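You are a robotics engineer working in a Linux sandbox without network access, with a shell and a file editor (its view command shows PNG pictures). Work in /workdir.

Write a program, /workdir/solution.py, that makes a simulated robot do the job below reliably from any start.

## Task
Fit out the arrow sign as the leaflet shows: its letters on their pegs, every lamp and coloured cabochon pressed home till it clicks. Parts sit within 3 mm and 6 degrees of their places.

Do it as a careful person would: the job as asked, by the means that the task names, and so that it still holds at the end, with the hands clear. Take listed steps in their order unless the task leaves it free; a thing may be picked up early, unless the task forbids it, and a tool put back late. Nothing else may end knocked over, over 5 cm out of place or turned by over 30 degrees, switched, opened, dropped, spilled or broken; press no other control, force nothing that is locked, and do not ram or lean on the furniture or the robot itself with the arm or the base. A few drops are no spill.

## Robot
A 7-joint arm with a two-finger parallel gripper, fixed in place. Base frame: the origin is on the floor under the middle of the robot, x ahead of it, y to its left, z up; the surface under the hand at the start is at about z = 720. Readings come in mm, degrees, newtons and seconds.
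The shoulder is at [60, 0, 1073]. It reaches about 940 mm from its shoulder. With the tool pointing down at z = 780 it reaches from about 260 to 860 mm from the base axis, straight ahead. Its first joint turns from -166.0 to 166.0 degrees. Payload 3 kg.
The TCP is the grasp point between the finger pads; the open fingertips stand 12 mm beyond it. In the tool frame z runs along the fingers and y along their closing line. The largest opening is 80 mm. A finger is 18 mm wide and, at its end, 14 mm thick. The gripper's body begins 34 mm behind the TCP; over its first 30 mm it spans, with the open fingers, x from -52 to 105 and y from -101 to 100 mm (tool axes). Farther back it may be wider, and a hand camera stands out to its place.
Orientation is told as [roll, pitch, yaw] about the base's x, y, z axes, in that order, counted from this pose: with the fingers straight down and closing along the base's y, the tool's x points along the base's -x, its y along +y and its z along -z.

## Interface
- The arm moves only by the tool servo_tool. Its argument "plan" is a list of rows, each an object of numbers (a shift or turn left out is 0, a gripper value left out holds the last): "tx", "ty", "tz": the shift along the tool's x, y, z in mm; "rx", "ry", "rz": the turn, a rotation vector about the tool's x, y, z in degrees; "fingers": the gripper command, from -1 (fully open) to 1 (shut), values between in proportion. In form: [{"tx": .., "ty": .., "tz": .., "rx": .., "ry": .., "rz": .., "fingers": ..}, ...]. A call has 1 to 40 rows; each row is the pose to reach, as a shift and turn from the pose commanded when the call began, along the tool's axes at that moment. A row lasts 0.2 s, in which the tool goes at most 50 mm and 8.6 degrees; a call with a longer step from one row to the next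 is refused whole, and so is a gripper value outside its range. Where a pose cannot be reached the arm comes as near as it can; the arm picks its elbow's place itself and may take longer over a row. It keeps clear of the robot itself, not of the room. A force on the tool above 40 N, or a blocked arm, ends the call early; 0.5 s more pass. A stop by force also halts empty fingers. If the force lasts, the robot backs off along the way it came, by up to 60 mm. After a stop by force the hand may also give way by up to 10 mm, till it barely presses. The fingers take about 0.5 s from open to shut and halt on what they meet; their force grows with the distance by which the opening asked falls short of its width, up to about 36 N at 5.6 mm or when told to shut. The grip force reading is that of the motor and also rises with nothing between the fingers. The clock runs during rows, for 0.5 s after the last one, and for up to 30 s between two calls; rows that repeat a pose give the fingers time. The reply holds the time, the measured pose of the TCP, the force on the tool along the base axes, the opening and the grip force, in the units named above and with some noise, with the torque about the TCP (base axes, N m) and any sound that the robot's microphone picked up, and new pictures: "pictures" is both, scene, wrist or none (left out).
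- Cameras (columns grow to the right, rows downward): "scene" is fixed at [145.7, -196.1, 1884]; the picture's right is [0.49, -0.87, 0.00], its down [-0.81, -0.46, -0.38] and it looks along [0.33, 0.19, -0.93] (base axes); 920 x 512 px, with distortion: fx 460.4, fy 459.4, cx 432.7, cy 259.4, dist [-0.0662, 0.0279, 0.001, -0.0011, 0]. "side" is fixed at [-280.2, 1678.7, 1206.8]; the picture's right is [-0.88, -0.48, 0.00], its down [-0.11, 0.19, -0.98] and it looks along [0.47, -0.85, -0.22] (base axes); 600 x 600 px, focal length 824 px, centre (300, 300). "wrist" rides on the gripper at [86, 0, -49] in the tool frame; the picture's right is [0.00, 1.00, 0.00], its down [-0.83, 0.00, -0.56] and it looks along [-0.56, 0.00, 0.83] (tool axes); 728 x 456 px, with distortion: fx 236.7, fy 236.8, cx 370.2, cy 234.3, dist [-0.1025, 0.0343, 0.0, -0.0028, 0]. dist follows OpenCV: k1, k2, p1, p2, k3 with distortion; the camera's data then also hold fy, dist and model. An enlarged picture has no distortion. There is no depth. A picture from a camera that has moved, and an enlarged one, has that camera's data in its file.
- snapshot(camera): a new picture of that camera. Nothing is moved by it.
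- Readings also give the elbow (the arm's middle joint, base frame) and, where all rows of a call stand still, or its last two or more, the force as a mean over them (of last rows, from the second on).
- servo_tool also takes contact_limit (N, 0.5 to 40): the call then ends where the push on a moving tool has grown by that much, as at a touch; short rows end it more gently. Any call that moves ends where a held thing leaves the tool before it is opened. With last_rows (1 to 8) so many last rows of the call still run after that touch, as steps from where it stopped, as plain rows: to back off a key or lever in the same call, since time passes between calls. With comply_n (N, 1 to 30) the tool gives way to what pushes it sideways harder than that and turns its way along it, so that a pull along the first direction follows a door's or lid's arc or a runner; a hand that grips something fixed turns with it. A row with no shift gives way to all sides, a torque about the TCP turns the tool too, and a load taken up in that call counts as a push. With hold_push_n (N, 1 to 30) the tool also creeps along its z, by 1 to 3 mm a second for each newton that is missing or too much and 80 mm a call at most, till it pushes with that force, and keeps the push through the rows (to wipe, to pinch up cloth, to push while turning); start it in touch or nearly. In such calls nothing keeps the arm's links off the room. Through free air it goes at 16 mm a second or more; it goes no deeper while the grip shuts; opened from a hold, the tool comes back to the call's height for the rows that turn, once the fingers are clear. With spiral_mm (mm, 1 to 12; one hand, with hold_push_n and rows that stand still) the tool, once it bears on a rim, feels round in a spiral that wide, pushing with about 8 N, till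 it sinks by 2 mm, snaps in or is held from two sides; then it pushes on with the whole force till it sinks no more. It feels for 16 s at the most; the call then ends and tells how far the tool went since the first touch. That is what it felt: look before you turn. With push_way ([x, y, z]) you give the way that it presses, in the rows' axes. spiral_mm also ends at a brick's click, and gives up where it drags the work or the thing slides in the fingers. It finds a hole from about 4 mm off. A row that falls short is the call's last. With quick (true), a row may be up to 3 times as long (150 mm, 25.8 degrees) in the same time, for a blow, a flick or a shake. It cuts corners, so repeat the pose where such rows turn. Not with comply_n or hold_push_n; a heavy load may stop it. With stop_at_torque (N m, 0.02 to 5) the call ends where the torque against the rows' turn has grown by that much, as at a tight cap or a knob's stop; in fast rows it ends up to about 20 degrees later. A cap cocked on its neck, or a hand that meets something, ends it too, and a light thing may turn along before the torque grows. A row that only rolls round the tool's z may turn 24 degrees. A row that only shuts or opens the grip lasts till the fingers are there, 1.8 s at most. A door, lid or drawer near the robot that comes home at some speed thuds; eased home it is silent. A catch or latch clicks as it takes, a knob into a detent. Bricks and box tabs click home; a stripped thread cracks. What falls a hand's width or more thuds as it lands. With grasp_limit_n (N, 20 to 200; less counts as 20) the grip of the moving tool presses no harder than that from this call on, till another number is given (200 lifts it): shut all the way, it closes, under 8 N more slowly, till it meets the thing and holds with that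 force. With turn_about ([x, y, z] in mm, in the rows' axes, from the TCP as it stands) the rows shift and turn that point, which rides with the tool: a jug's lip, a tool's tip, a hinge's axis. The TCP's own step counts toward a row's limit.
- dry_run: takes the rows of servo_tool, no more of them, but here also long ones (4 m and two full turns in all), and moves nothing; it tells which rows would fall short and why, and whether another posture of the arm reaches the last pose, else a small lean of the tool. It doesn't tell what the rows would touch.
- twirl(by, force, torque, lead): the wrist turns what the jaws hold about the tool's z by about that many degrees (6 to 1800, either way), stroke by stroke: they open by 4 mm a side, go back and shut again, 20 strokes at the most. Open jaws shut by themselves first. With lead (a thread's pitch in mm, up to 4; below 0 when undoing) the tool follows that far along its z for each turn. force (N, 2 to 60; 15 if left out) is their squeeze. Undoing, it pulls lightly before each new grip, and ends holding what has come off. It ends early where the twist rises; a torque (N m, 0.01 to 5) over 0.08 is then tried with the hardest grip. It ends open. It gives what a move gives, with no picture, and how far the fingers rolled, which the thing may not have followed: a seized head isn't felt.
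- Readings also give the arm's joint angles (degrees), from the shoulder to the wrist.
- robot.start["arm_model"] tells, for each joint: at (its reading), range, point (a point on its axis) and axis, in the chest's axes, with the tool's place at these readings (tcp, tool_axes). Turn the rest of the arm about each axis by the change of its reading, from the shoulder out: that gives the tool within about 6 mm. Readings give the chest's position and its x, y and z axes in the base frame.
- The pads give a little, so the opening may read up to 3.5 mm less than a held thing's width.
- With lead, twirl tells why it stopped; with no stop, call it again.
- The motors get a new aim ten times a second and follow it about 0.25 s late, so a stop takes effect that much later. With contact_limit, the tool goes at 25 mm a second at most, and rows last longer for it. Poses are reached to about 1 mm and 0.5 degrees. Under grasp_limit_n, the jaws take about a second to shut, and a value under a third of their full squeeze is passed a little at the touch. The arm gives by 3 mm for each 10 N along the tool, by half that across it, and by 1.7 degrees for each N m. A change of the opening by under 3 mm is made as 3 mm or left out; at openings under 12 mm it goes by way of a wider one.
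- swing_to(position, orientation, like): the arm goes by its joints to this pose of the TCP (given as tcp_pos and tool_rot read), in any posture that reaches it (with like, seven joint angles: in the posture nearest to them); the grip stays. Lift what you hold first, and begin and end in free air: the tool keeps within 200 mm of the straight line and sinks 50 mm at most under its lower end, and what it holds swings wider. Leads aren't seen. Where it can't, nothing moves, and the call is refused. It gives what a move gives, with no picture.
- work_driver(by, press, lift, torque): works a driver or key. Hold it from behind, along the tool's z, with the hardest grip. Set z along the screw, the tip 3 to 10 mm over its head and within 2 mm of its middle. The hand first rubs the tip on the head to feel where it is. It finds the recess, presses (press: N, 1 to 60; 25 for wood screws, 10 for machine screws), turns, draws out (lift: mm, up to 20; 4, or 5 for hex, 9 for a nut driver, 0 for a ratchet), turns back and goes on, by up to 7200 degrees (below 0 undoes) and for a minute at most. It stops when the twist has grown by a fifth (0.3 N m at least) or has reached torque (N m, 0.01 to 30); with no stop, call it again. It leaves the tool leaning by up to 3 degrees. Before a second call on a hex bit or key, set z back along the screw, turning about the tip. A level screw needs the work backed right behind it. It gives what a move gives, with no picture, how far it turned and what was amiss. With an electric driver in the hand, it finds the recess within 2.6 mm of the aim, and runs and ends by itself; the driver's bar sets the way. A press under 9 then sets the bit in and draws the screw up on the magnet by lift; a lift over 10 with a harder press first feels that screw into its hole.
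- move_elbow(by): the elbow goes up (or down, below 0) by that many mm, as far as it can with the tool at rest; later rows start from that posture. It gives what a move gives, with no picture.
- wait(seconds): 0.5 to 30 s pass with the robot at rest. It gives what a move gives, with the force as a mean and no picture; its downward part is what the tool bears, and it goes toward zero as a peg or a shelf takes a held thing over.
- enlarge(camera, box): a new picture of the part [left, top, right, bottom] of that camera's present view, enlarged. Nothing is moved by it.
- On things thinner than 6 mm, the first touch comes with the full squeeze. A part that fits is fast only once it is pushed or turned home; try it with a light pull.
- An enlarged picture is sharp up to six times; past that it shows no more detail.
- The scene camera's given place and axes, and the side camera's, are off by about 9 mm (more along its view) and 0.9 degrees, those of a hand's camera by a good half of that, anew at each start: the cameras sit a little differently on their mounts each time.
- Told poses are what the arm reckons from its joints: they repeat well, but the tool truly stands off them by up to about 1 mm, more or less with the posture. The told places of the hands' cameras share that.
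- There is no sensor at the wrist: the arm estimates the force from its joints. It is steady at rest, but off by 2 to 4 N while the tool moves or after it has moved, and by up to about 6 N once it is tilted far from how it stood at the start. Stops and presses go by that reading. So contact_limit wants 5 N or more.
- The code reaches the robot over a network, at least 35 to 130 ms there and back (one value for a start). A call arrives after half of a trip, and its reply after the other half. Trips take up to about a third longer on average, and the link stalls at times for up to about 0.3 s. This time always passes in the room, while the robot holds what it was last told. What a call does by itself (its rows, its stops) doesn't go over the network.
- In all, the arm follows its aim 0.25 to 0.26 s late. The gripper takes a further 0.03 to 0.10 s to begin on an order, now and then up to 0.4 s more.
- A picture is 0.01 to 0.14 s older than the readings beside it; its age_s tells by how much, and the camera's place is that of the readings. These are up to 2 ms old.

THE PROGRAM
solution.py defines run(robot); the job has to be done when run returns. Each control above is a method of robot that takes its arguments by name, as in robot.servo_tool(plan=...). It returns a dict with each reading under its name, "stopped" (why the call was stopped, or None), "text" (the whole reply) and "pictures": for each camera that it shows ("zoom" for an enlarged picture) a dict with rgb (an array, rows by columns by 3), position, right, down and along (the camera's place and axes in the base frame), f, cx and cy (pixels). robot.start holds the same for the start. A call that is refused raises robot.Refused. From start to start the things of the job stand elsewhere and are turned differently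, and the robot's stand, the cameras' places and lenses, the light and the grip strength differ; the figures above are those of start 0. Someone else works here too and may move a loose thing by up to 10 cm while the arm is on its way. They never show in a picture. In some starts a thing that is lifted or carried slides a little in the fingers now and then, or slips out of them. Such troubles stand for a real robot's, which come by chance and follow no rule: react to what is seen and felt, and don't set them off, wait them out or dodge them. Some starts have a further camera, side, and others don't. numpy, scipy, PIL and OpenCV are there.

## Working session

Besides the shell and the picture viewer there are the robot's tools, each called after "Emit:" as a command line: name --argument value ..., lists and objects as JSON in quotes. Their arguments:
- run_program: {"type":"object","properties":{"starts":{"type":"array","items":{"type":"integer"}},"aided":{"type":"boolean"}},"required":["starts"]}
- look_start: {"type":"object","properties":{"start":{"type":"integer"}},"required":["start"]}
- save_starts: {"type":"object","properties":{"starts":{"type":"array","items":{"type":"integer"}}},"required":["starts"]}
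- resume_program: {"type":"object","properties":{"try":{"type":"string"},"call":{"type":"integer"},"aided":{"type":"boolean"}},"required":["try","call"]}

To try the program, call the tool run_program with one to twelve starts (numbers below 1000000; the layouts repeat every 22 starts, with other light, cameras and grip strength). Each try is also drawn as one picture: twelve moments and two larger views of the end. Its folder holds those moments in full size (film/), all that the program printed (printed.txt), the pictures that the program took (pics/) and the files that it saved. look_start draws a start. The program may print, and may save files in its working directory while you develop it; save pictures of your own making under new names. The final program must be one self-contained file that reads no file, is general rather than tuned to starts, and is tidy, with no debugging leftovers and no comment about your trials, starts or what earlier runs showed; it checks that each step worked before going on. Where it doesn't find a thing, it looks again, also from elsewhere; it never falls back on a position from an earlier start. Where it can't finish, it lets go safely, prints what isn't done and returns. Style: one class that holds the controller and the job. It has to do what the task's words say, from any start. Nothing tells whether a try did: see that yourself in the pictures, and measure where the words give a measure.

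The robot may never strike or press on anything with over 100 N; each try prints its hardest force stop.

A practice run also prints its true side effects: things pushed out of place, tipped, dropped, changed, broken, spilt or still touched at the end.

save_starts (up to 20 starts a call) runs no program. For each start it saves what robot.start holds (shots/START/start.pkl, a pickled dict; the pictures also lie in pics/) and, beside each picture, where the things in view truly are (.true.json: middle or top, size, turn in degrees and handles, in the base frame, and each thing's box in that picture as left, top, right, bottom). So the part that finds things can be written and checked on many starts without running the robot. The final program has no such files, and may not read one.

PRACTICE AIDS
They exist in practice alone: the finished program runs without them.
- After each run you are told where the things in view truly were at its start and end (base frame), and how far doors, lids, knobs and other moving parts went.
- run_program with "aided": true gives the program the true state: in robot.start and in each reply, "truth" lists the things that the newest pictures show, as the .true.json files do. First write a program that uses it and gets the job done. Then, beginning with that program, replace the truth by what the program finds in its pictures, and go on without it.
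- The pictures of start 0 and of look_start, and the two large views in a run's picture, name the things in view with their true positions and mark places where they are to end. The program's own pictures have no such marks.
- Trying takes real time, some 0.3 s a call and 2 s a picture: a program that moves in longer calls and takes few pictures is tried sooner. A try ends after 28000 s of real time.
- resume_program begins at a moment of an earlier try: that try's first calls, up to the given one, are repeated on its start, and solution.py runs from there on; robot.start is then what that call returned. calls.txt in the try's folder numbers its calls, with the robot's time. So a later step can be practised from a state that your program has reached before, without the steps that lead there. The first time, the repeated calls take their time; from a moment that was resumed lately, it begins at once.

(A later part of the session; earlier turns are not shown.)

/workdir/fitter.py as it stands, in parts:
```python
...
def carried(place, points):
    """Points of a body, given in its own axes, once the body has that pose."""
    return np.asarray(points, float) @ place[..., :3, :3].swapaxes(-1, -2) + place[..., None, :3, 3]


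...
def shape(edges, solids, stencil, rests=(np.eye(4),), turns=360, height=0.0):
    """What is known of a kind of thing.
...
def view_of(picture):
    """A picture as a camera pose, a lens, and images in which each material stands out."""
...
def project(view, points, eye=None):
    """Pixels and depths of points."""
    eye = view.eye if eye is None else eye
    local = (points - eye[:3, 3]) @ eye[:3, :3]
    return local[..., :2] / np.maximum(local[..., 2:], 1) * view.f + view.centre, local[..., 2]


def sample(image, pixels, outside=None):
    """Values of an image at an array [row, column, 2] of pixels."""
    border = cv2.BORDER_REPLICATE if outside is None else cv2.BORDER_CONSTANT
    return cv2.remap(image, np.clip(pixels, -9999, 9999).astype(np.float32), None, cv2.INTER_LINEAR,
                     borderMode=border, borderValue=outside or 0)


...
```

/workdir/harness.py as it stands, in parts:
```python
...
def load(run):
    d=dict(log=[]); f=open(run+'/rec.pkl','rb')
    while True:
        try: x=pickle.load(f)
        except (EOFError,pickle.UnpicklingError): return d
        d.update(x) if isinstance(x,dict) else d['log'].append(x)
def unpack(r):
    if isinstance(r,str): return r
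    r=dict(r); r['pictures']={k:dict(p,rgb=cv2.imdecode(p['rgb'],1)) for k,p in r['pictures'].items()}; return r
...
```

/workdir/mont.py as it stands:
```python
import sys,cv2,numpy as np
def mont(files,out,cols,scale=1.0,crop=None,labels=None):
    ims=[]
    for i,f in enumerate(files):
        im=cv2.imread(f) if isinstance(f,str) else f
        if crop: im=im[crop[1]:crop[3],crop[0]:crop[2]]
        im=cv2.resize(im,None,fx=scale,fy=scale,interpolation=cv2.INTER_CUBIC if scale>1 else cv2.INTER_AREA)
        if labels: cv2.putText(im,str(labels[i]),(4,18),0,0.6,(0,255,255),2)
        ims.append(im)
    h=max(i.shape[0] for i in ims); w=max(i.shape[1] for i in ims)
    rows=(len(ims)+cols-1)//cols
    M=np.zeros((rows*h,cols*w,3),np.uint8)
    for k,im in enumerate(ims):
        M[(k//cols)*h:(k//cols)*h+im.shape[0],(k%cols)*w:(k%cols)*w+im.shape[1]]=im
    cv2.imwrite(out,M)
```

Emit:
run_program --starts '[144,143,145,146,147,148,149,150,151,152,153,155]'

```text
start 144: the program ran to its end; ended at 1084 s after 730 calls; force stops 0; side effects: none; picture: runs/030_start144/film.png
truly, at the start (base frame, mm): angled letter middle [720.0, 478.0, 726.0], turned 86.0 degrees; round letter middle [556.0, 553.0, 726.0], turned 63.0 degrees; crossed letter middle [821.0, 426.0, 726.0], turned 84.0 degrees; round letter middle [525.0, 460.0, 726.0], turned -90.0 degrees; plug-in lamp middle [739.0, 327.0, 730.0], turned 26.0 degrees; plug-in lamp middle [606.0, 455.0, 730.0], turned 106.0 degrees; plug-in lamp middle [699.0, 59.0, 730.0], turned 5.0 degrees; plug-in lamp middle [409.0, 479.0, 730.0], turned -157.0 degrees; plug-in lamp middle [730.0, 555.0, 730.0], turned 141.0 degrees; plug-in lamp middle [654.0, 527.0, 730.0], turned 150.0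 degrees; plug-in lamp middle [786.0, 233.0, 730.0], turned -11.0 degrees; plug-in lamp middle [694.0, 217.0, 730.0], turned 152.0 degrees; cabochon middle [672.0, -185.0, 744.0], turned 123.0 degrees; cabochon middle [708.0, -108.0, 744.0], turned -175.0 degrees; cabochon middle [519.0, -312.0, 744.0], turned 87.0 degrees; cabochon middle [679.0, -430.0, 744.0], turned -30.0 degrees
truly, at the end (base frame, mm): angled letter middle [555.0, 215.0, 756.0], turned -90.0 degrees; round letter middle [556.0, 149.0, 756.0], turned 89.0 degrees; crossed letter middle [555.0, 83.0, 756.0], turned -90.0 degrees; round letter middle [555.0, 16.0, 756.0], turned -90.0 degrees; plug-in lamp middle [625.0, 116.0, 772.0], turned -29.0 degrees; plug-in lamp middle [625.0, 27.0, 772.0], turned 8.0 degrees; plug-in lamp middle [555.0, -132.0, 772.0], turned -88.0 degrees; plug-in lamp middle [555.0, -58.0, 772.0], turned -41.0 degrees; plug-in lamp middle [485.0, 205.0, 772.0], turned 86.0 degrees; plug-in lamp middle [625.0, 205.0, 772.0], turned 87.0 degrees; plug-in lamp middle [485.0, 116.0, 772.0], turned -127.0 degrees; plug-in lamp middle [485.0, 27.0, 772.0], turned -66.0 degrees; cabochon middle [555.0, -132.0, 774.0], turned -43.0 degrees; cabochon middle [625.0, 116.0, 774.0], turned 80.0 degrees; cabochon middle [485.0, 205.0, 774.0], turned -159.0 degrees; cabochon middle [625.0, 27.0, 774.0], turned -89.0 degrees
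Setback: the green cabochon left the fingers.
The sign is fitted out.

start 143: the program ran to its end; ended at 1121 s after 759 calls; force stops 0; side effects: none; picture: runs/030_start143/film.png
truly, at the start (base frame, mm): angled letter middle [852.0, 325.0, 726.0], turned 40.0 degrees; round letter middle [387.0, 156.0, 726.0], turned -25.0 degrees; crossed letter middle [595.0, 449.0, 726.0], turned -81.0 degrees; round letter middle [467.0, 408.0, 726.0], turned -67.0 degrees; plug-in lamp middle [388.0, 337.0, 730.0], turned 137.0 degrees; plug-in lamp middle [400.0, 265.0, 730.0], turned 100.0 degrees; plug-in lamp middle [456.0, 227.0, 730.0], turned -96.0 degrees; plug-in lamp middle [730.0, 401.0, 730.0], turned 79.0 degrees; plug-in lamp middle [444.0, 477.0, 730.0], turned -126.0 degrees; plug-in lamp middle [517.0, 223.0, 730.0], turned 129.0 degrees; plug-in lamp middle [720.0, 3.0, 730.0], turned -46.0 degrees; plug-in lamp middle [757.0, 228.0, 730.0], turned 42.0 degrees; cabochon middle [669.0, -528.0, 744.0], turned -7.0 degrees; cabochon middle [477.0, -470.0, 744.0], turned -113.0 degrees; cabochon middle [480.0, -251.0, 744.0], turned -124.0 degrees; cabochon middle [756.0, -295.0, 744.0], turned -41.0 degrees
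truly, at the end (base frame, mm): angled letter middle [555.0, 165.0, 756.0], turned -90.0 degrees; round letter middle [556.0, -33.0, 756.0], turned -90.0 degrees; crossed letter middle [554.0, 33.0, 756.0], turned -90.0 degrees; round letter middle [555.0, 99.0, 756.0], turned 90.0 degrees; plug-in lamp middle [625.0, 66.0, 772.0], turned -22.0 degrees; plug-in lamp middle [625.0, -23.0, 772.0], turned -4.0 degrees; plug-in lamp middle [485.0, -23.0, 772.0], turned -85.0 degrees; plug-in lamp middle [555.0, -108.0, 772.0], turned -52.0 degrees; plug-in lamp middle [625.0, 155.0, 772.0], turned -9.0 degrees; plug-in lamp middle [555.0, -182.0, 772.0], turned -81.0 degrees; plug-in lamp middle [485.0, 66.0, 772.0], turned -126.0 degrees; plug-in lamp middle [485.0, 155.0, 772.0], turned 52.0 degrees; cabochon middle [555.0, -182.0, 774.0], turned 174.0 degrees; cabochon middle [625.0, 66.0, 774.0], turned 157.0 degrees; cabochon middle [485.0, 155.0, 774.0], turned -106.0 degrees; cabochon middle [625.0, -23.0, 774.0], turned 91.0 degrees
Setback: the green cabochon was not caught.
The sign is fitted out.

start 145: the program ran to its end; ended at 1112 s after 722 calls; force stops 0; side effects: none; picture: runs/030_start145/film.png
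truly, at the start (base frame, mm): angled letter middle [439.0, 684.0, 726.0], turned 60.0 degrees; round letter middle [49.0, 571.0, 726.0], turned -136.0 degrees; crossed letter middle [598.0, 451.0, 726.0], turned 32.0 degrees; round letter middle [277.0, 717.0, 726.0], turned -57.0 degrees; plug-in lamp middle [107.0, 500.0, 730.0], turned -163.0 degrees; plug-in lamp middle [230.0, 627.0, 730.0], turned 100.0 degrees; plug-in lamp middle [185.0, 496.0, 730.0], turned 140.0 degrees; plug-in lamp middle [530.0, 530.0, 730.0], turned -122.0 degrees; plug-in lamp middle [391.0, 206.0, 730.0], turned 49.0 degrees; plug-in lamp middle [176.0, 366.0, 730.0], turned 122.0 degrees; plug-in lamp middle [343.0, 779.0, 730.0], turned -163.0 degrees; plug-in lamp middle [217.0, 564.0, 730.0], turned 4.0 degrees; cabochon middle [571.0, 61.0, 744.0], turned -92.0 degrees; cabochon middle [708.0, 327.0, 744.0], turned 1.0 degrees; cabochon middle [774.0, 180.0, 744.0], turned 14.0 degrees; cabochon middle [848.0, 130.0, 744.0], turned -90.0 degrees
truly, at the end (base frame, mm): angled letter middle [382.0, 403.0, 756.0], turned -45.0 degrees; round letter middle [522.0, 263.0, 756.0], turned 135.0 degrees; crossed letter middle [476.0, 310.0, 756.0], turned -45.0 degrees; round letter middle [428.0, 356.0, 756.0], turned -44.0 degrees; plug-in lamp middle [564.0, 319.0, 772.0], turned -8.0 degrees; plug-in lamp middle [439.0, 445.0, 772.0], turned -3.0 degrees; plug-in lamp middle [402.0, 283.0, 772.0], turned -54.0 degrees; plug-in lamp middle [465.0, 221.0, 772.0], turned -41.0 degrees; plug-in lamp middle [627.0, 158.0, 772.0], turned -40.0 degrees; plug-in lamp middle [575.0, 210.0, 772.0], turned 12.0 degrees; plug-in lamp middle [339.0, 346.0, 772.0], turned 108.0 degrees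; plug-in lamp middle [501.0, 382.0, 772.0], turned 40.0 degrees; cabochon middle [465.0, 221.0, 774.0], turned -134.0 degrees; cabochon middle [501.0, 382.0, 774.0], turned 95.0 degrees; cabochon middle [564.0, 319.0, 774.0], turned 0.0 degrees; cabochon middle [339.0, 346.0, 774.0], turned 178.0 degrees
The sign is fitted out.

start 146: the program ran to its end; ended at 1196 s after 782 calls; force stops 0; side effects: none; picture: runs/030_start146/film.png
truly, at the start (base frame, mm): angled letter middle [833.0, 280.0, 726.0], turned -172.0 degrees; round letter middle [329.0, 292.0, 726.0], turned 178.0 degrees; crossed letter middle [719.0, 432.0, 726.0], turned -77.0 degrees; round letter middle [454.0, 489.0, 726.0], turned 129.0 degrees; plug-in lamp middle [476.0, 358.0, 730.0], turned 61.0 degrees; plug-in lamp middle [568.0, 418.0, 730.0], turned 60.0 degrees; plug-in lamp middle [331.0, 167.0, 730.0], turned 174.0 degrees; plug-in lamp middle [641.0, 456.0, 730.0], turned -16.0 degrees; plug-in lamp middle [691.0, 115.0, 730.0], turned 176.0 degrees; plug-in lamp middle [338.0, 83.0, 730.0], turned -148.0 degrees; plug-in lamp middle [482.0, 225.0, 730.0], turned 109.0 degrees; plug-in lamp middle [346.0, 212.0, 730.0], turned 142.0 degrees; cabochon middle [634.0, -305.0, 744.0], turned -180.0 degrees; cabochon middle [714.0, -95.0, 744.0], turned 72.0 degrees; cabochon middle [536.0, -407.0, 744.0], turned 64.0 degrees; cabochon middle [628.0, -391.0, 744.0], turned -28.0 degrees
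truly, at the end (base frame, mm): angled letter middle [506.0, 165.0, 756.0], turned -90.0 degrees; round letter middle [506.0, -32.0, 756.0], turned 90.0 degrees; crossed letter middle [504.0, 33.0, 756.0], turned -90.0 degrees; round letter middle [505.0, 99.0, 756.0], turned 90.0 degrees; plug-in lamp middle [575.0, 66.0, 772.0], turned 6.0 degrees; plug-in lamp middle [575.0, 155.0, 772.0], turned 71.0 degrees; plug-in lamp middle [435.0, 66.0, 772.0], turned -113.0 degrees; plug-in lamp middle [575.0, -23.0, 772.0], turned 77.0 degrees; plug-in lamp middle [435.0, 155.0, 772.0], turned 78.0 degrees; plug-in lamp middle [505.0, -182.0, 772.0], turned -53.0 degrees; plug-in lamp middle [435.0, -23.0, 772.0], turned -80.0 degrees; plug-in lamp middle [505.0, -108.0, 772.0], turned -67.0 degrees; cabochon middle [505.0, -182.0, 774.0], turned 93.0 degrees; cabochon middle [505.0, -108.0, 774.0], turned -22.0 degrees; cabochon middle [435.0, 155.0, 774.0], turned 127.0 degrees; cabochon middle [575.0, -23.0, 774.0], turned -12.0 degrees
Setback: the letter L is not where it was.
Setback: the lamp was not caught.
The sign is fitted out.

start 147: the program ran to its end; ended at 1010 s after 685 calls; force stops 0; side effects: none; picture: runs/030_start147/film.png
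truly, at the start (base frame, mm): angled letter middle [380.0, 709.0, 726.0], turned -66.0 degrees; round letter middle [121.0, 471.0, 726.0], turned -179.0 degrees; crossed letter middle [497.0, 681.0, 726.0], turned 54.0 degrees; round letter middle [214.0, 553.0, 726.0], turned -36.0 degrees; plug-in lamp middle [272.0, 627.0, 730.0], turned 162.0 degrees; plug-in lamp middle [35.0, 589.0, 730.0], turned 144.0 degrees; plug-in lamp middle [224.0, 665.0, 730.0], turned 144.0 degrees; plug-in lamp middle [254.0, 345.0, 730.0], turned 133.0 degrees; plug-in lamp middle [138.0, 667.0, 730.0], turned 125.0 degrees; plug-in lamp middle [459.0, 772.0, 730.0], turned 100.0 degrees; plug-in lamp middle [327.0, 280.0, 730.0], turned -82.0 degrees; plug-in lamp middle [578.0, 489.0, 730.0], turned -3.0 degrees; cabochon middle [610.0, 35.0, 744.0], turned -122.0 degrees; cabochon middle [823.0, 162.0, 744.0], turned 152.0 degrees; cabochon middle [493.0, 64.0, 744.0], turned -36.0 degrees; cabochon middle [940.0, 102.0, 744.0], turned -129.0 degrees
truly, at the end (base frame, mm): angled letter middle [381.0, 403.0, 756.0], turned -45.0 degrees; round letter middle [428.0, 356.0, 756.0], turned 135.0 degrees; crossed letter middle [475.0, 310.0, 756.0], turned -45.0 degrees; round letter middle [522.0, 263.0, 756.0], turned 135.0 degrees; plug-in lamp middle [575.0, 210.0, 772.0], turned 6.0 degrees; plug-in lamp middle [564.0, 319.0, 772.0], turned -9.0 degrees; plug-in lamp middle [501.0, 382.0, 772.0], turned 17.0 degrees; plug-in lamp middle [339.0, 346.0, 772.0], turned 142.0 degrees; plug-in lamp middle [439.0, 445.0, 772.0], turned 10.0 degrees; plug-in lamp middle [465.0, 221.0, 772.0], turned -35.0 degrees; plug-in lamp middle [627.0, 158.0, 772.0], turned -2.0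 degrees; plug-in lamp middle [402.0, 283.0, 772.0], turned -32.0 degrees; cabochon middle [627.0, 158.0, 774.0], turned -169.0 degrees; cabochon middle [402.0, 283.0, 774.0], turned 163.0 degrees; cabochon middle [564.0, 319.0, 774.0], turned -50.0 degrees; cabochon middle [339.0, 346.0, 774.0], turned 2.0 degrees
The sign is fitted out.

start 148: the program ran to its end; ended at 1060 s after 680 calls; force stops 0; side effects: none; picture: runs/030_start148/film.png
truly, at the start (base frame, mm): angled letter middle [758.0, 402.0, 726.0], turned 149.0 degrees; round letter middle [468.0, 409.0, 726.0], turned -87.0 degrees; crossed letter middle [636.0, 300.0, 726.0], turned -5.0 degrees; round letter middle [413.0, 315.0, 726.0], turned 127.0 degrees; plug-in lamp middle [336.0, 130.0, 730.0], turned -171.0 degrees; plug-in lamp middle [335.0, 1.0, 730.0], turned -142.0 degrees; plug-in lamp middle [342.0, 176.0, 730.0], turned -134.0 degrees; plug-in lamp middle [779.0, 168.0, 730.0], turned 124.0 degrees; plug-in lamp middle [539.0, 314.0, 730.0], turned 126.0 degrees; plug-in lamp middle [872.0, 194.0, 730.0], turned -89.0 degrees; plug-in lamp middle [680.0, -79.0, 730.0], turned -68.0 degrees; plug-in lamp middle [716.0, 58.0, 730.0], turned 86.0 degrees; cabochon middle [765.0, -392.0, 744.0], turned 173.0 degrees; cabochon middle [686.0, -194.0, 744.0], turned -48.0 degrees; cabochon middle [632.0, -509.0, 744.0], turned -163.0 degrees; cabochon middle [359.0, -578.0, 744.0], turned -111.0 degrees
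truly, at the end (base frame, mm): angled letter middle [505.0, 66.0, 756.0], turned -90.0 degrees; round letter middle [505.0, -1.0, 756.0], turned 90.0 degrees; crossed letter middle [504.0, -66.0, 756.0], turned -90.0 degrees; round letter middle [505.0, -133.0, 756.0], turned 90.0 degrees; plug-in lamp middle [435.0, 55.0, 772.0], turned 97.0 degrees; plug-in lamp middle [435.0, -123.0, 772.0], turned -63.0 degrees; plug-in lamp middle [575.0, -34.0, 772.0], turned -55.0 degrees; plug-in lamp middle [435.0, -34.0, 772.0], turned -128.0 degrees; plug-in lamp middle [575.0, 55.0, 772.0], turned 36.0 degrees; plug-in lamp middle [505.0, -282.0, 772.0], turned -72.0 degrees; plug-in lamp middle [505.0, -208.0, 772.0], turned -33.0 degrees; plug-in lamp middle [575.0, -123.0, 772.0], turned 8.0 degrees; cabochon middle [505.0, -282.0, 774.0], turned -64.0 degrees; cabochon middle [575.0, -34.0, 774.0], turned -15.0 degrees; cabochon middle [575.0, -123.0, 774.0], turned -39.0 degrees; cabochon middle [435.0, 55.0, 774.0], turned -45.0 degrees
The sign is fitted out.

start 149: the program ran to its end; ended at 1015 s after 661 calls; force stops 0; side effects: none; picture: runs/030_start149/film.png
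truly, at the start (base frame, mm): angled letter middle [723.0, 117.0, 726.0], turned 101.0 degrees; round letter middle [306.0, -159.0, 726.0], turned -120.0 degrees; crossed letter middle [709.0, -19.0, 726.0], turned -122.0 degrees; round letter middle [485.0, 239.0, 726.0], turned 72.0 degrees; plug-in lamp middle [524.0, 140.0, 730.0], turned 119.0 degrees; plug-in lamp middle [612.0, 253.0, 730.0], turned 64.0 degrees; plug-in lamp middle [296.0, 48.0, 730.0], turned 171.0 degrees; plug-in lamp middle [615.0, -218.0, 730.0], turned 149.0 degrees; plug-in lamp middle [402.0, -27.0, 730.0], turned 46.0 degrees; plug-in lamp middle [624.0, -16.0, 730.0], turned -159.0 degrees; plug-in lamp middle [375.0, 129.0, 730.0], turned 83.0 degrees; plug-in lamp middle [682.0, -226.0, 730.0], turned -134.0 degrees; cabochon middle [458.0, -657.0, 744.0], turned 72.0 degrees; cabochon middle [644.0, -573.0, 744.0], turned -101.0 degrees; cabochon middle [491.0, -765.0, 744.0], turned -12.0 degrees; cabochon middle [498.0, -526.0, 744.0], turned -81.0 degrees
truly, at the end (base frame, mm): angled letter middle [455.0, -85.0, 756.0], turned -90.0 degrees; round letter middle [455.0, -283.0, 756.0], turned 90.0 degrees; crossed letter middle [454.0, -218.0, 756.0], turned -90.0 degrees; round letter middle [456.0, -151.0, 756.0], turned 90.0 degrees; plug-in lamp middle [525.0, -95.0, 772.0], turned -39.0 degrees; plug-in lamp middle [525.0, -184.0, 772.0], turned -17.0 degrees; plug-in lamp middle [385.0, -184.0, 772.0], turned -123.0 degrees; plug-in lamp middle [525.0, -273.0, 772.0], turned -59.0 degrees; plug-in lamp middle [455.0, -432.0, 772.0], turned -100.0 degrees; plug-in lamp middle [455.0, -358.0, 772.0], turned -32.0 degrees; plug-in lamp middle [385.0, -95.0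, 772.0], turned 88.0 degrees; plug-in lamp middle [385.0, -273.0, 772.0], turned -147.0 degrees; cabochon middle [525.0, -95.0, 774.0], turned -20.0 degrees; cabochon middle [385.0, -184.0, 774.0], turned 78.0 degrees; cabochon middle [385.0, -95.0, 774.0], turned -118.0 degrees; cabochon middle [525.0, -273.0, 774.0], turned -142.0 degrees
The sign is fitted out.

start 150: the program ran to its end; ended at 1148 s after 750 calls; force stops 0; side effects: none; picture: runs/030_start150/film.png
truly, at the start (base frame, mm): angled letter middle [274.0, 819.0, 726.0], turned -145.0 degrees; round letter middle [31.0, 464.0, 726.0], turned -47.0 degrees; crossed letter middle [402.0, 641.0, 726.0], turned 159.0 degrees; round letter middle [171.0, 624.0, 726.0], turned -67.0 degrees; plug-in lamp middle [159.0, 323.0, 730.0], turned -73.0 degrees; plug-in lamp middle [541.0, 419.0, 730.0], turned 109.0 degrees; plug-in lamp middle [118.0, 538.0, 730.0], turned -179.0 degrees; plug-in lamp middle [372.0, 555.0, 730.0], turned -170.0 degrees; plug-in lamp middle [258.0, 699.0, 730.0], turned -141.0 degrees; plug-in lamp middle [482.0, 697.0, 730.0], turned 109.0 degrees; plug-in lamp middle [440.0, 557.0, 730.0], turned -179.0 degrees; plug-in lamp middle [508.0, 479.0, 730.0], turned -124.0 degrees; cabochon middle [640.0, 86.0, 744.0], turned -164.0 degrees; cabochon middle [701.0, 163.0, 744.0], turned 85.0 degrees; cabochon middle [825.0, -22.0, 744.0], turned 128.0 degrees; cabochon middle [825.0, 156.0, 744.0], turned 20.0 degrees
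truly, at the end (base frame, mm): angled letter middle [310.0, 403.0, 756.0], turned -45.0 degrees; round letter middle [451.0, 263.0, 756.0], turned -44.0 degrees; crossed letter middle [405.0, 309.0, 756.0], turned -45.0 degrees; round letter middle [358.0, 357.0, 756.0], turned 135.0 degrees; plug-in lamp middle [269.0, 346.0, 772.0], turned 144.0 degrees; plug-in lamp middle [494.0, 320.0, 772.0], turned -6.0 degrees; plug-in lamp middle [368.0, 445.0, 772.0], turned 66.0 degrees; plug-in lamp middle [504.0, 210.0, 772.0], turned -26.0 degrees; plug-in lamp middle [431.0, 383.0, 772.0], turned 32.0 degrees; plug-in lamp middle [395.0, 221.0, 772.0], turned -30.0 degrees; plug-in lamp middle [332.0, 284.0, 772.0], turned -102.0 degrees; plug-in lamp middle [556.0, 158.0, 772.0], turned -10.0 degrees; cabochon middle [368.0, 445.0, 774.0], turned -177.0 degrees; cabochon middle [504.0, 210.0, 774.0], turned 31.0 degrees; cabochon middle [494.0, 320.0, 774.0], turned -69.0 degrees; cabochon middle [269.0, 346.0, 774.0], turned -70.0 degrees
Setback: the red cabochon left the fingers.
The sign is fitted out.

start 151: the program ran to its end; ended at 1227 s after 772 calls; force stops 0; side effects: none; picture: runs/030_start151/film.png
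truly, at the start (base frame, mm): angled letter middle [112.0, 529.0, 726.0], turned 141.0 degrees; round letter middle [134.0, 639.0, 726.0], turned 161.0 degrees; crossed letter middle [274.0, 659.0, 726.0], turned 167.0 degrees; round letter middle [549.0, 627.0, 726.0], turned -31.0 degrees; plug-in lamp middle [371.0, 175.0, 730.0], turned -179.0 degrees; plug-in lamp middle [456.0, 704.0, 730.0], turned 43.0 degrees; plug-in lamp middle [253.0, 310.0, 730.0], turned -85.0 degrees; plug-in lamp middle [34.0, 492.0, 730.0], turned -119.0 degrees; plug-in lamp middle [590.0, 454.0, 730.0], turned -129.0 degrees; plug-in lamp middle [196.0, 506.0, 730.0], turned -79.0 degrees; plug-in lamp middle [553.0, 487.0, 730.0], turned -118.0 degrees; plug-in lamp middle [370.0, 734.0, 730.0], turned -159.0 degrees; cabochon middle [786.0, -139.0, 744.0], turned 29.0 degrees; cabochon middle [679.0, 403.0, 744.0], turned 6.0 degrees; cabochon middle [738.0, 237.0, 744.0], turned -8.0 degrees; cabochon middle [723.0, 80.0, 744.0], turned 66.0 degrees
truly, at the end (base frame, mm): angled letter middle [382.0, 404.0, 756.0], turned -45.0 degrees; round letter middle [429.0, 356.0, 756.0], turned 135.0 degrees; crossed letter middle [475.0, 310.0, 756.0], turned -45.0 degrees; round letter middle [522.0, 264.0, 756.0], turned 135.0 degrees; plug-in lamp middle [339.0, 346.0, 772.0], turned 135.0 degrees; plug-in lamp middle [465.0, 221.0, 772.0], turned -22.0 degrees; plug-in lamp middle [575.0, 210.0, 772.0], turned 13.0 degrees; plug-in lamp middle [501.0, 383.0, 772.0], turned 36.0 degrees; plug-in lamp middle [402.0, 284.0, 772.0], turned -33.0 degrees; plug-in lamp middle [564.0, 320.0, 772.0], turned 5.0 degrees; plug-in lamp middle [627.0, 158.0, 772.0], turned 8.0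 degrees; plug-in lamp middle [438.0, 445.0, 772.0], turned 21.0 degrees; cabochon middle [438.0, 445.0, 774.0], turned -90.0 degrees; cabochon middle [575.0, 210.0, 774.0], turned -37.0 degrees; cabochon middle [564.0, 320.0, 774.0], turned 111.0 degrees; cabochon middle [339.0, 346.0, 774.0], turned 111.0 degrees
Setback: the letter L was not caught.
Setback: the green cabochon left the fingers.
The sign is fitted out.

start 152: the program ran to its end; ended at 1077 s after 717 calls; force stops 0; side effects: none; picture: runs/030_start152/film.png
truly, at the start (base frame, mm): angled letter middle [643.0, 355.0, 726.0], turned -142.0 degrees; round letter middle [458.0, 359.0, 726.0], turned 71.0 degrees; crossed letter middle [835.0, 319.0, 726.0], turned 178.0 degrees; round letter middle [405.0, 22.0, 726.0], turned 176.0 degrees; plug-in lamp middle [703.0, 444.0, 730.0], turned 173.0 degrees; plug-in lamp middle [723.0, 291.0, 730.0], turned 54.0 degrees; plug-in lamp middle [562.0, 180.0, 730.0], turned 112.0 degrees; plug-in lamp middle [471.0, 441.0, 730.0], turned 34.0 degrees; plug-in lamp middle [709.0, 20.0, 730.0], turned 153.0 degrees; plug-in lamp middle [395.0, 194.0, 730.0], turned -151.0 degrees; plug-in lamp middle [757.0, 100.0, 730.0], turned 88.0 degrees; plug-in lamp middle [842.0, 200.0, 730.0], turned 127.0 degrees; cabochon middle [440.0, -525.0, 744.0], turned -7.0 degrees; cabochon middle [636.0, -293.0, 744.0], turned 87.0 degrees; cabochon middle [706.0, -255.0, 744.0], turned -146.0 degrees; cabochon middle [747.0, -113.0, 744.0], turned -158.0 degrees
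truly, at the end (base frame, mm): angled letter middle [555.0, 115.0, 756.0], turned -90.0 degrees; round letter middle [556.0, 50.0, 756.0], turned -90.0 degrees; crossed letter middle [554.0, -17.0, 756.0], turned -89.0 degrees; round letter middle [556.0, -83.0, 756.0], turned 90.0 degrees; plug-in lamp middle [485.0, 16.0, 772.0], turned -140.0 degrees; plug-in lamp middle [625.0, 105.0, 772.0], turned 39.0 degrees; plug-in lamp middle [555.0, -232.0, 772.0], turned -69.0 degrees; plug-in lamp middle [625.0, 16.0, 772.0], turned -2.0 degrees; plug-in lamp middle [485.0, 105.0, 772.0], turned 63.0 degrees; plug-in lamp middle [625.0, -73.0, 772.0], turned -54.0 degrees; plug-in lamp middle [555.0, -158.0, 772.0], turned -16.0 degrees; plug-in lamp middle [485.0, -73.0, 772.0], turned -67.0 degrees; cabochon middle [485.0, -73.0, 774.0], turned 8.0 degrees; cabochon middle [555.0, -158.0, 774.0], turned -158.0 degrees; cabochon middle [485.0, 105.0, 774.0], turned 152.0 degrees; cabochon middle [625.0, -73.0, 774.0], turned 90.0 degrees
Setback: the green cabochon left the fingers.
The sign is fitted out.

start 153: the program ran to its end; ended at 1191 s after 764 calls; force stops 0; side effects: none; picture: runs/030_start153/film.png
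truly, at the start (base frame, mm): angled letter middle [495.0, 336.0, 726.0], turned -89.0 degrees; round letter middle [254.0, 385.0, 726.0], turned 89.0 degrees; crossed letter middle [622.0, 392.0, 726.0], turned 172.0 degrees; round letter middle [396.0, 401.0, 726.0], turned -152.0 degrees; plug-in lamp middle [336.0, 297.0, 730.0], turned 143.0 degrees; plug-in lamp middle [220.0, 60.0, 730.0], turned 149.0 degrees; plug-in lamp middle [522.0, -2.0, 730.0], turned 161.0 degrees; plug-in lamp middle [459.0, 130.0, 730.0], turned -45.0 degrees; plug-in lamp middle [715.0, 147.0, 730.0], turned 56.0 degrees; plug-in lamp middle [268.0, -141.0, 730.0], turned 157.0 degrees; plug-in lamp middle [590.0, 0.0, 730.0], turned 67.0 degrees; plug-in lamp middle [587.0, -89.0, 730.0], turned -167.0 degrees; cabochon middle [461.0, -625.0, 744.0], turned -129.0 degrees; cabochon middle [597.0, -329.0, 744.0], turned -131.0 degrees; cabochon middle [250.0, -342.0, 744.0], turned -47.0 degrees; cabochon middle [512.0, -376.0, 744.0], turned -56.0 degrees
truly, at the end (base frame, mm): angled letter middle [405.0, 65.0, 756.0], turned -90.0 degrees; round letter middle [406.0, -133.0, 756.0], turned 90.0 degrees; crossed letter middle [405.0, -68.0, 756.0], turned -90.0 degrees; round letter middle [404.0, 0.0, 756.0], turned 90.0 degrees; plug-in lamp middle [475.0, 55.0, 772.0], turned -13.0 degrees; plug-in lamp middle [335.0, -123.0, 772.0], turned -70.0 degrees; plug-in lamp middle [475.0, -123.0, 772.0], turned -26.0 degrees; plug-in lamp middle [405.0, -282.0, 772.0], turned -89.0 degrees; plug-in lamp middle [475.0, -34.0, 772.0], turned -28.0 degrees; plug-in lamp middle [405.0, -208.0, 772.0], turned -59.0 degrees; cabochon middle [475.0, 55.0, 774.0], turned -71.0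 degrees; cabochon middle [405.0, -208.0, 774.0], turned -175.0 degrees; cabochon middle [335.0, 55.0, 774.0], turned 27.0 degrees; cabochon middle [475.0, -123.0, 774.0], turned -39.0 degrees; cabochon middle [475.0, -34.0, 774.0], turned -5.0 degrees; cabochon middle [335.0, -123.0, 774.0], turned 83.0 degrees
Setback: the lamp needs another grasp.
The sign is fitted out.

start 155: the program ran to its end; ended at 1160 s after 722 calls; force stops 0; side effects: none; picture: runs/030_start155/film.png
truly, at the start (base frame, mm): angled letter middle [434.0, 361.0, 726.0], turned -113.0 degrees; round letter middle [576.0, 472.0, 726.0], turned -166.0 degrees; crossed letter middle [477.0, 466.0, 726.0], turned 70.0 degrees; round letter middle [663.0, 113.0, 726.0], turned 99.0 degrees; plug-in lamp middle [315.0, 381.0, 730.0], turned -124.0 degrees; plug-in lamp middle [715.0, 378.0, 730.0], turned 40.0 degrees; plug-in lamp middle [293.0, 56.0, 730.0], turned -180.0 degrees; plug-in lamp middle [605.0, 25.0, 730.0], turned 142.0 degrees; plug-in lamp middle [354.0, 167.0, 730.0], turned 104.0 degrees; plug-in lamp middle [582.0, -45.0, 730.0], turned -159.0 degrees; plug-in lamp middle [282.0, 190.0, 730.0], turned -128.0 degrees; plug-in lamp middle [701.0, -97.0, 730.0], turned 3.0 degrees; cabochon middle [675.0, -513.0, 744.0], turned 87.0 degrees; cabochon middle [637.0, -214.0, 744.0], turned -135.0 degrees; cabochon middle [494.0, -325.0, 744.0], turned 144.0 degrees; cabochon middle [567.0, -471.0, 744.0], turned -105.0 degrees
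truly, at the end (base frame, mm): angled letter middle [455.0, 115.0, 756.0], turned -90.0 degrees; round letter middle [455.0, -83.0, 756.0], turned 90.0 degrees; crossed letter middle [455.0, -17.0, 756.0], turned -90.0 degrees; round letter middle [455.0, 49.0, 756.0], turned 90.0 degrees; plug-in lamp middle [525.0, 16.0, 772.0], turned -26.0 degrees; plug-in lamp middle [525.0, -73.0, 772.0], turned 60.0 degrees; plug-in lamp middle [385.0, 105.0, 772.0], turned 88.0 degrees; plug-in lamp middle [455.0, -158.0, 772.0], turned -40.0 degrees; plug-in lamp middle [455.0, -232.0, 772.0], turned -38.0 degrees; plug-in lamp middle [385.0, -73.0, 772.0], turned -63.0 degrees; plug-in lamp middle [385.0, 16.0, 772.0], turned -7.0 degrees; plug-in lamp middle [525.0, 105.0, 772.0], turned 10.0 degrees; cabochon middle [455.0, -232.0, 774.0], turned -64.0 degrees; cabochon middle [525.0, 16.0, 774.0], turned 118.0 degrees; cabochon middle [385.0, 105.0, 774.0], turned -141.0 degrees; cabochon middle [525.0, -73.0, 774.0], turned 17.0 degrees
Setback: the lamp was not caught.
The sign is fitted out.
```

```bash
cd /workdir && ls runs/030_start144/film; cat > t_end.py <<'E'
import sys,glob
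from mont import *
rs=sorted(glob.glob(f'runs/{sys.argv[1]}_*'))
ims=[cv2.imread(r+'/film.png')[600:1000,640:1280] for r in rs]
ims=[cv2.imread(sorted(glob.glob(r+'/film/*wrist*.png'))[-1]) if glob.glob(r+'/film/*wrist*.png') else im for r,im in zip(rs,ims)]
mont(ims,'v/a.png',3,500/ims[0].shape[1],labels=[r[-3:] for r in rs])
E
python t_end.py 030
```

```text
00_0s.png
01_42s.png
02_79s.png
03_134s.png
04_202s.png
05_281s.png
06_353s.png
07_485s.png
08_670s.png
09_827s.png
10_969s.png
11_1084s.png
```

View /workdir/v/a.png

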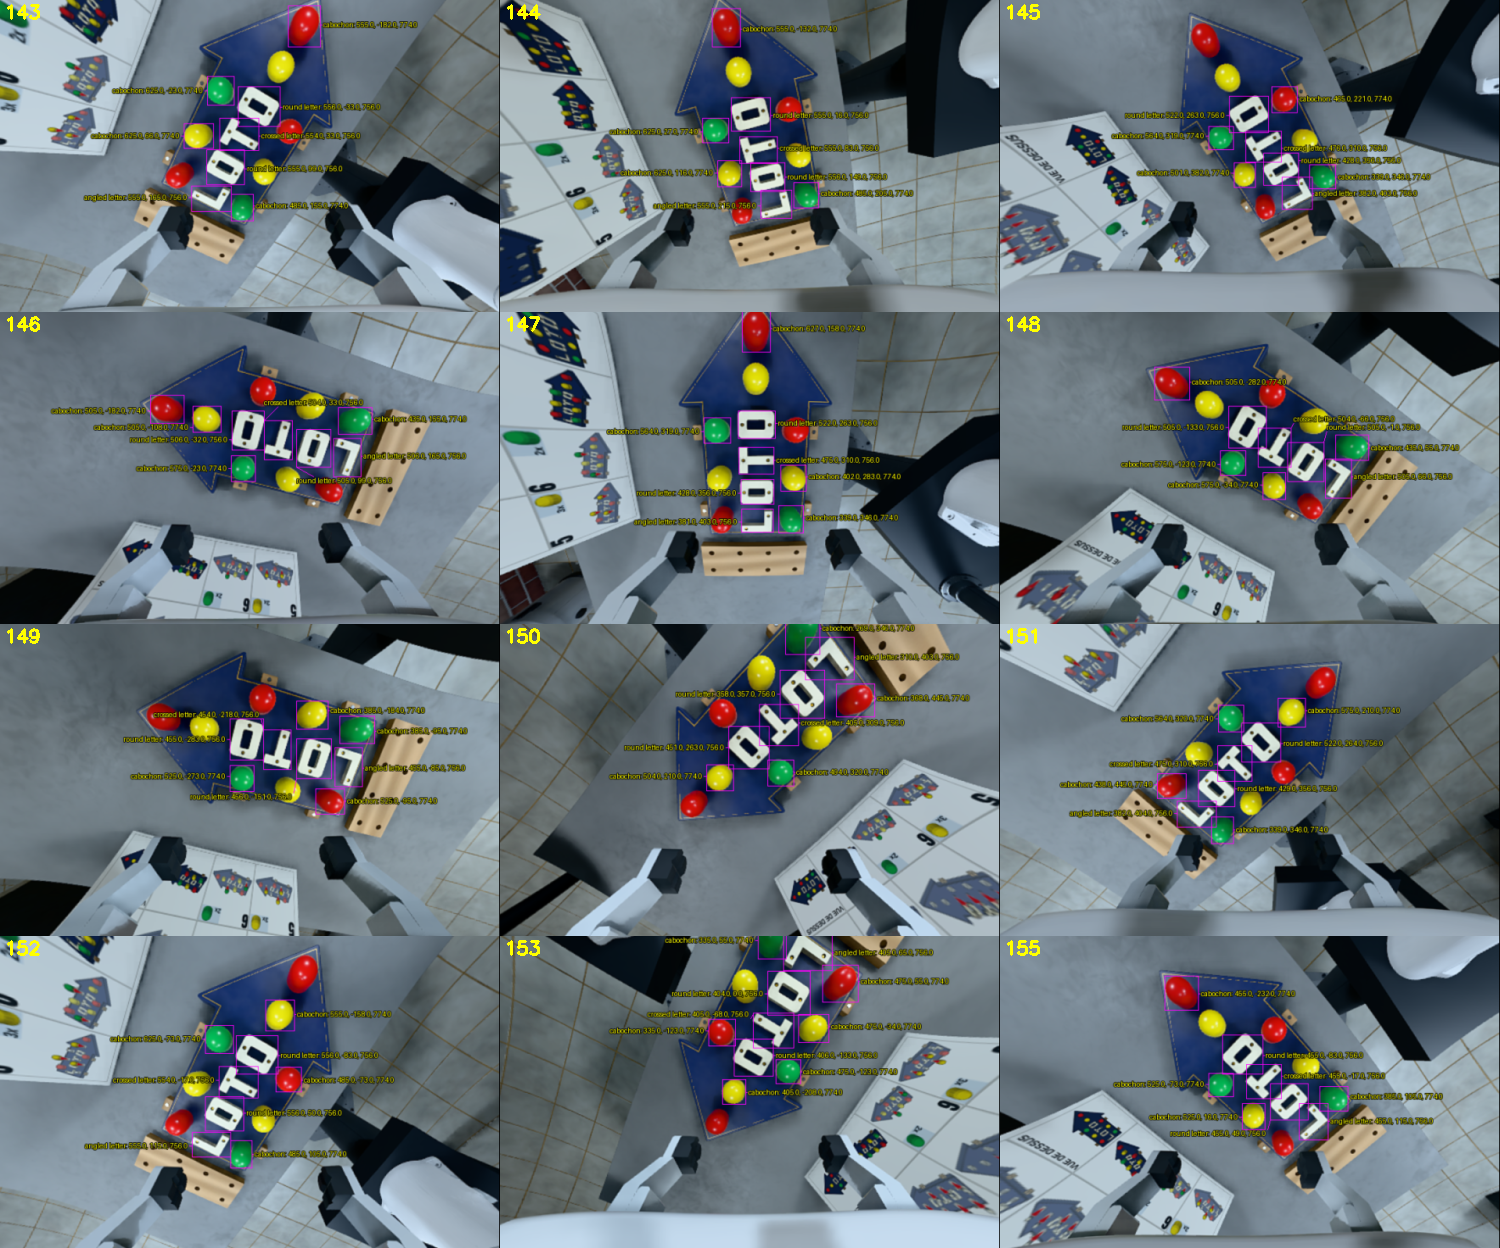

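```bash
cd /workdir && python - <<'E'
import numpy as np,cv2
from fitter import *
from harness import load,unpack
d=load('runs/029_start126'); st=d['state']; L=st['leaflet'].pose; t=np.radians(62)
a,b=np.meshgrid(np.arange(-225,225,.5),np.arange(310,-15,-.5)); P=np.dstack([a,b*np.cos(t),b*np.sin(t)])
best=None
for k,kw,r in d['log']:
    if k=='enlarge' and kw['camera']=='wrist':
        p=unpack(r)['pictures']['zoom']; v=view_of(p); v.eye=v.told_eye@st['mount']
        c=carried(L,P[[330,330,620,620],[660,860,660,860]]); px,z=project(v,c)
        if z.min()>20 and (px>0).all() and (px[:,0]<728).all() and (px[:,1]<330).all():
            area=cv2.contourArea(cv2.convexHull(px.astype(np.float32)))
            if best is None or area>best[0]: best=(area,v,p)
_,v,p=best
im=sample(p['rgb'],project(v,carried(L,P.reshape(-1,3)).reshape(P.shape))[0],outside=0)
cv2.imwrite('v/b.png',im[...,::-1])
E
md5sum solution.py final.py
```

```text
51b4c04f6e828c8a273bf721fb2819a7  solution.py
51b4c04f6e828c8a273bf721fb2819a7  final.pyTraceback (most recent call last):
  File "<stdin>", line 14, in <module>
TypeError: cannot unpack non-iterable NoneType object
```

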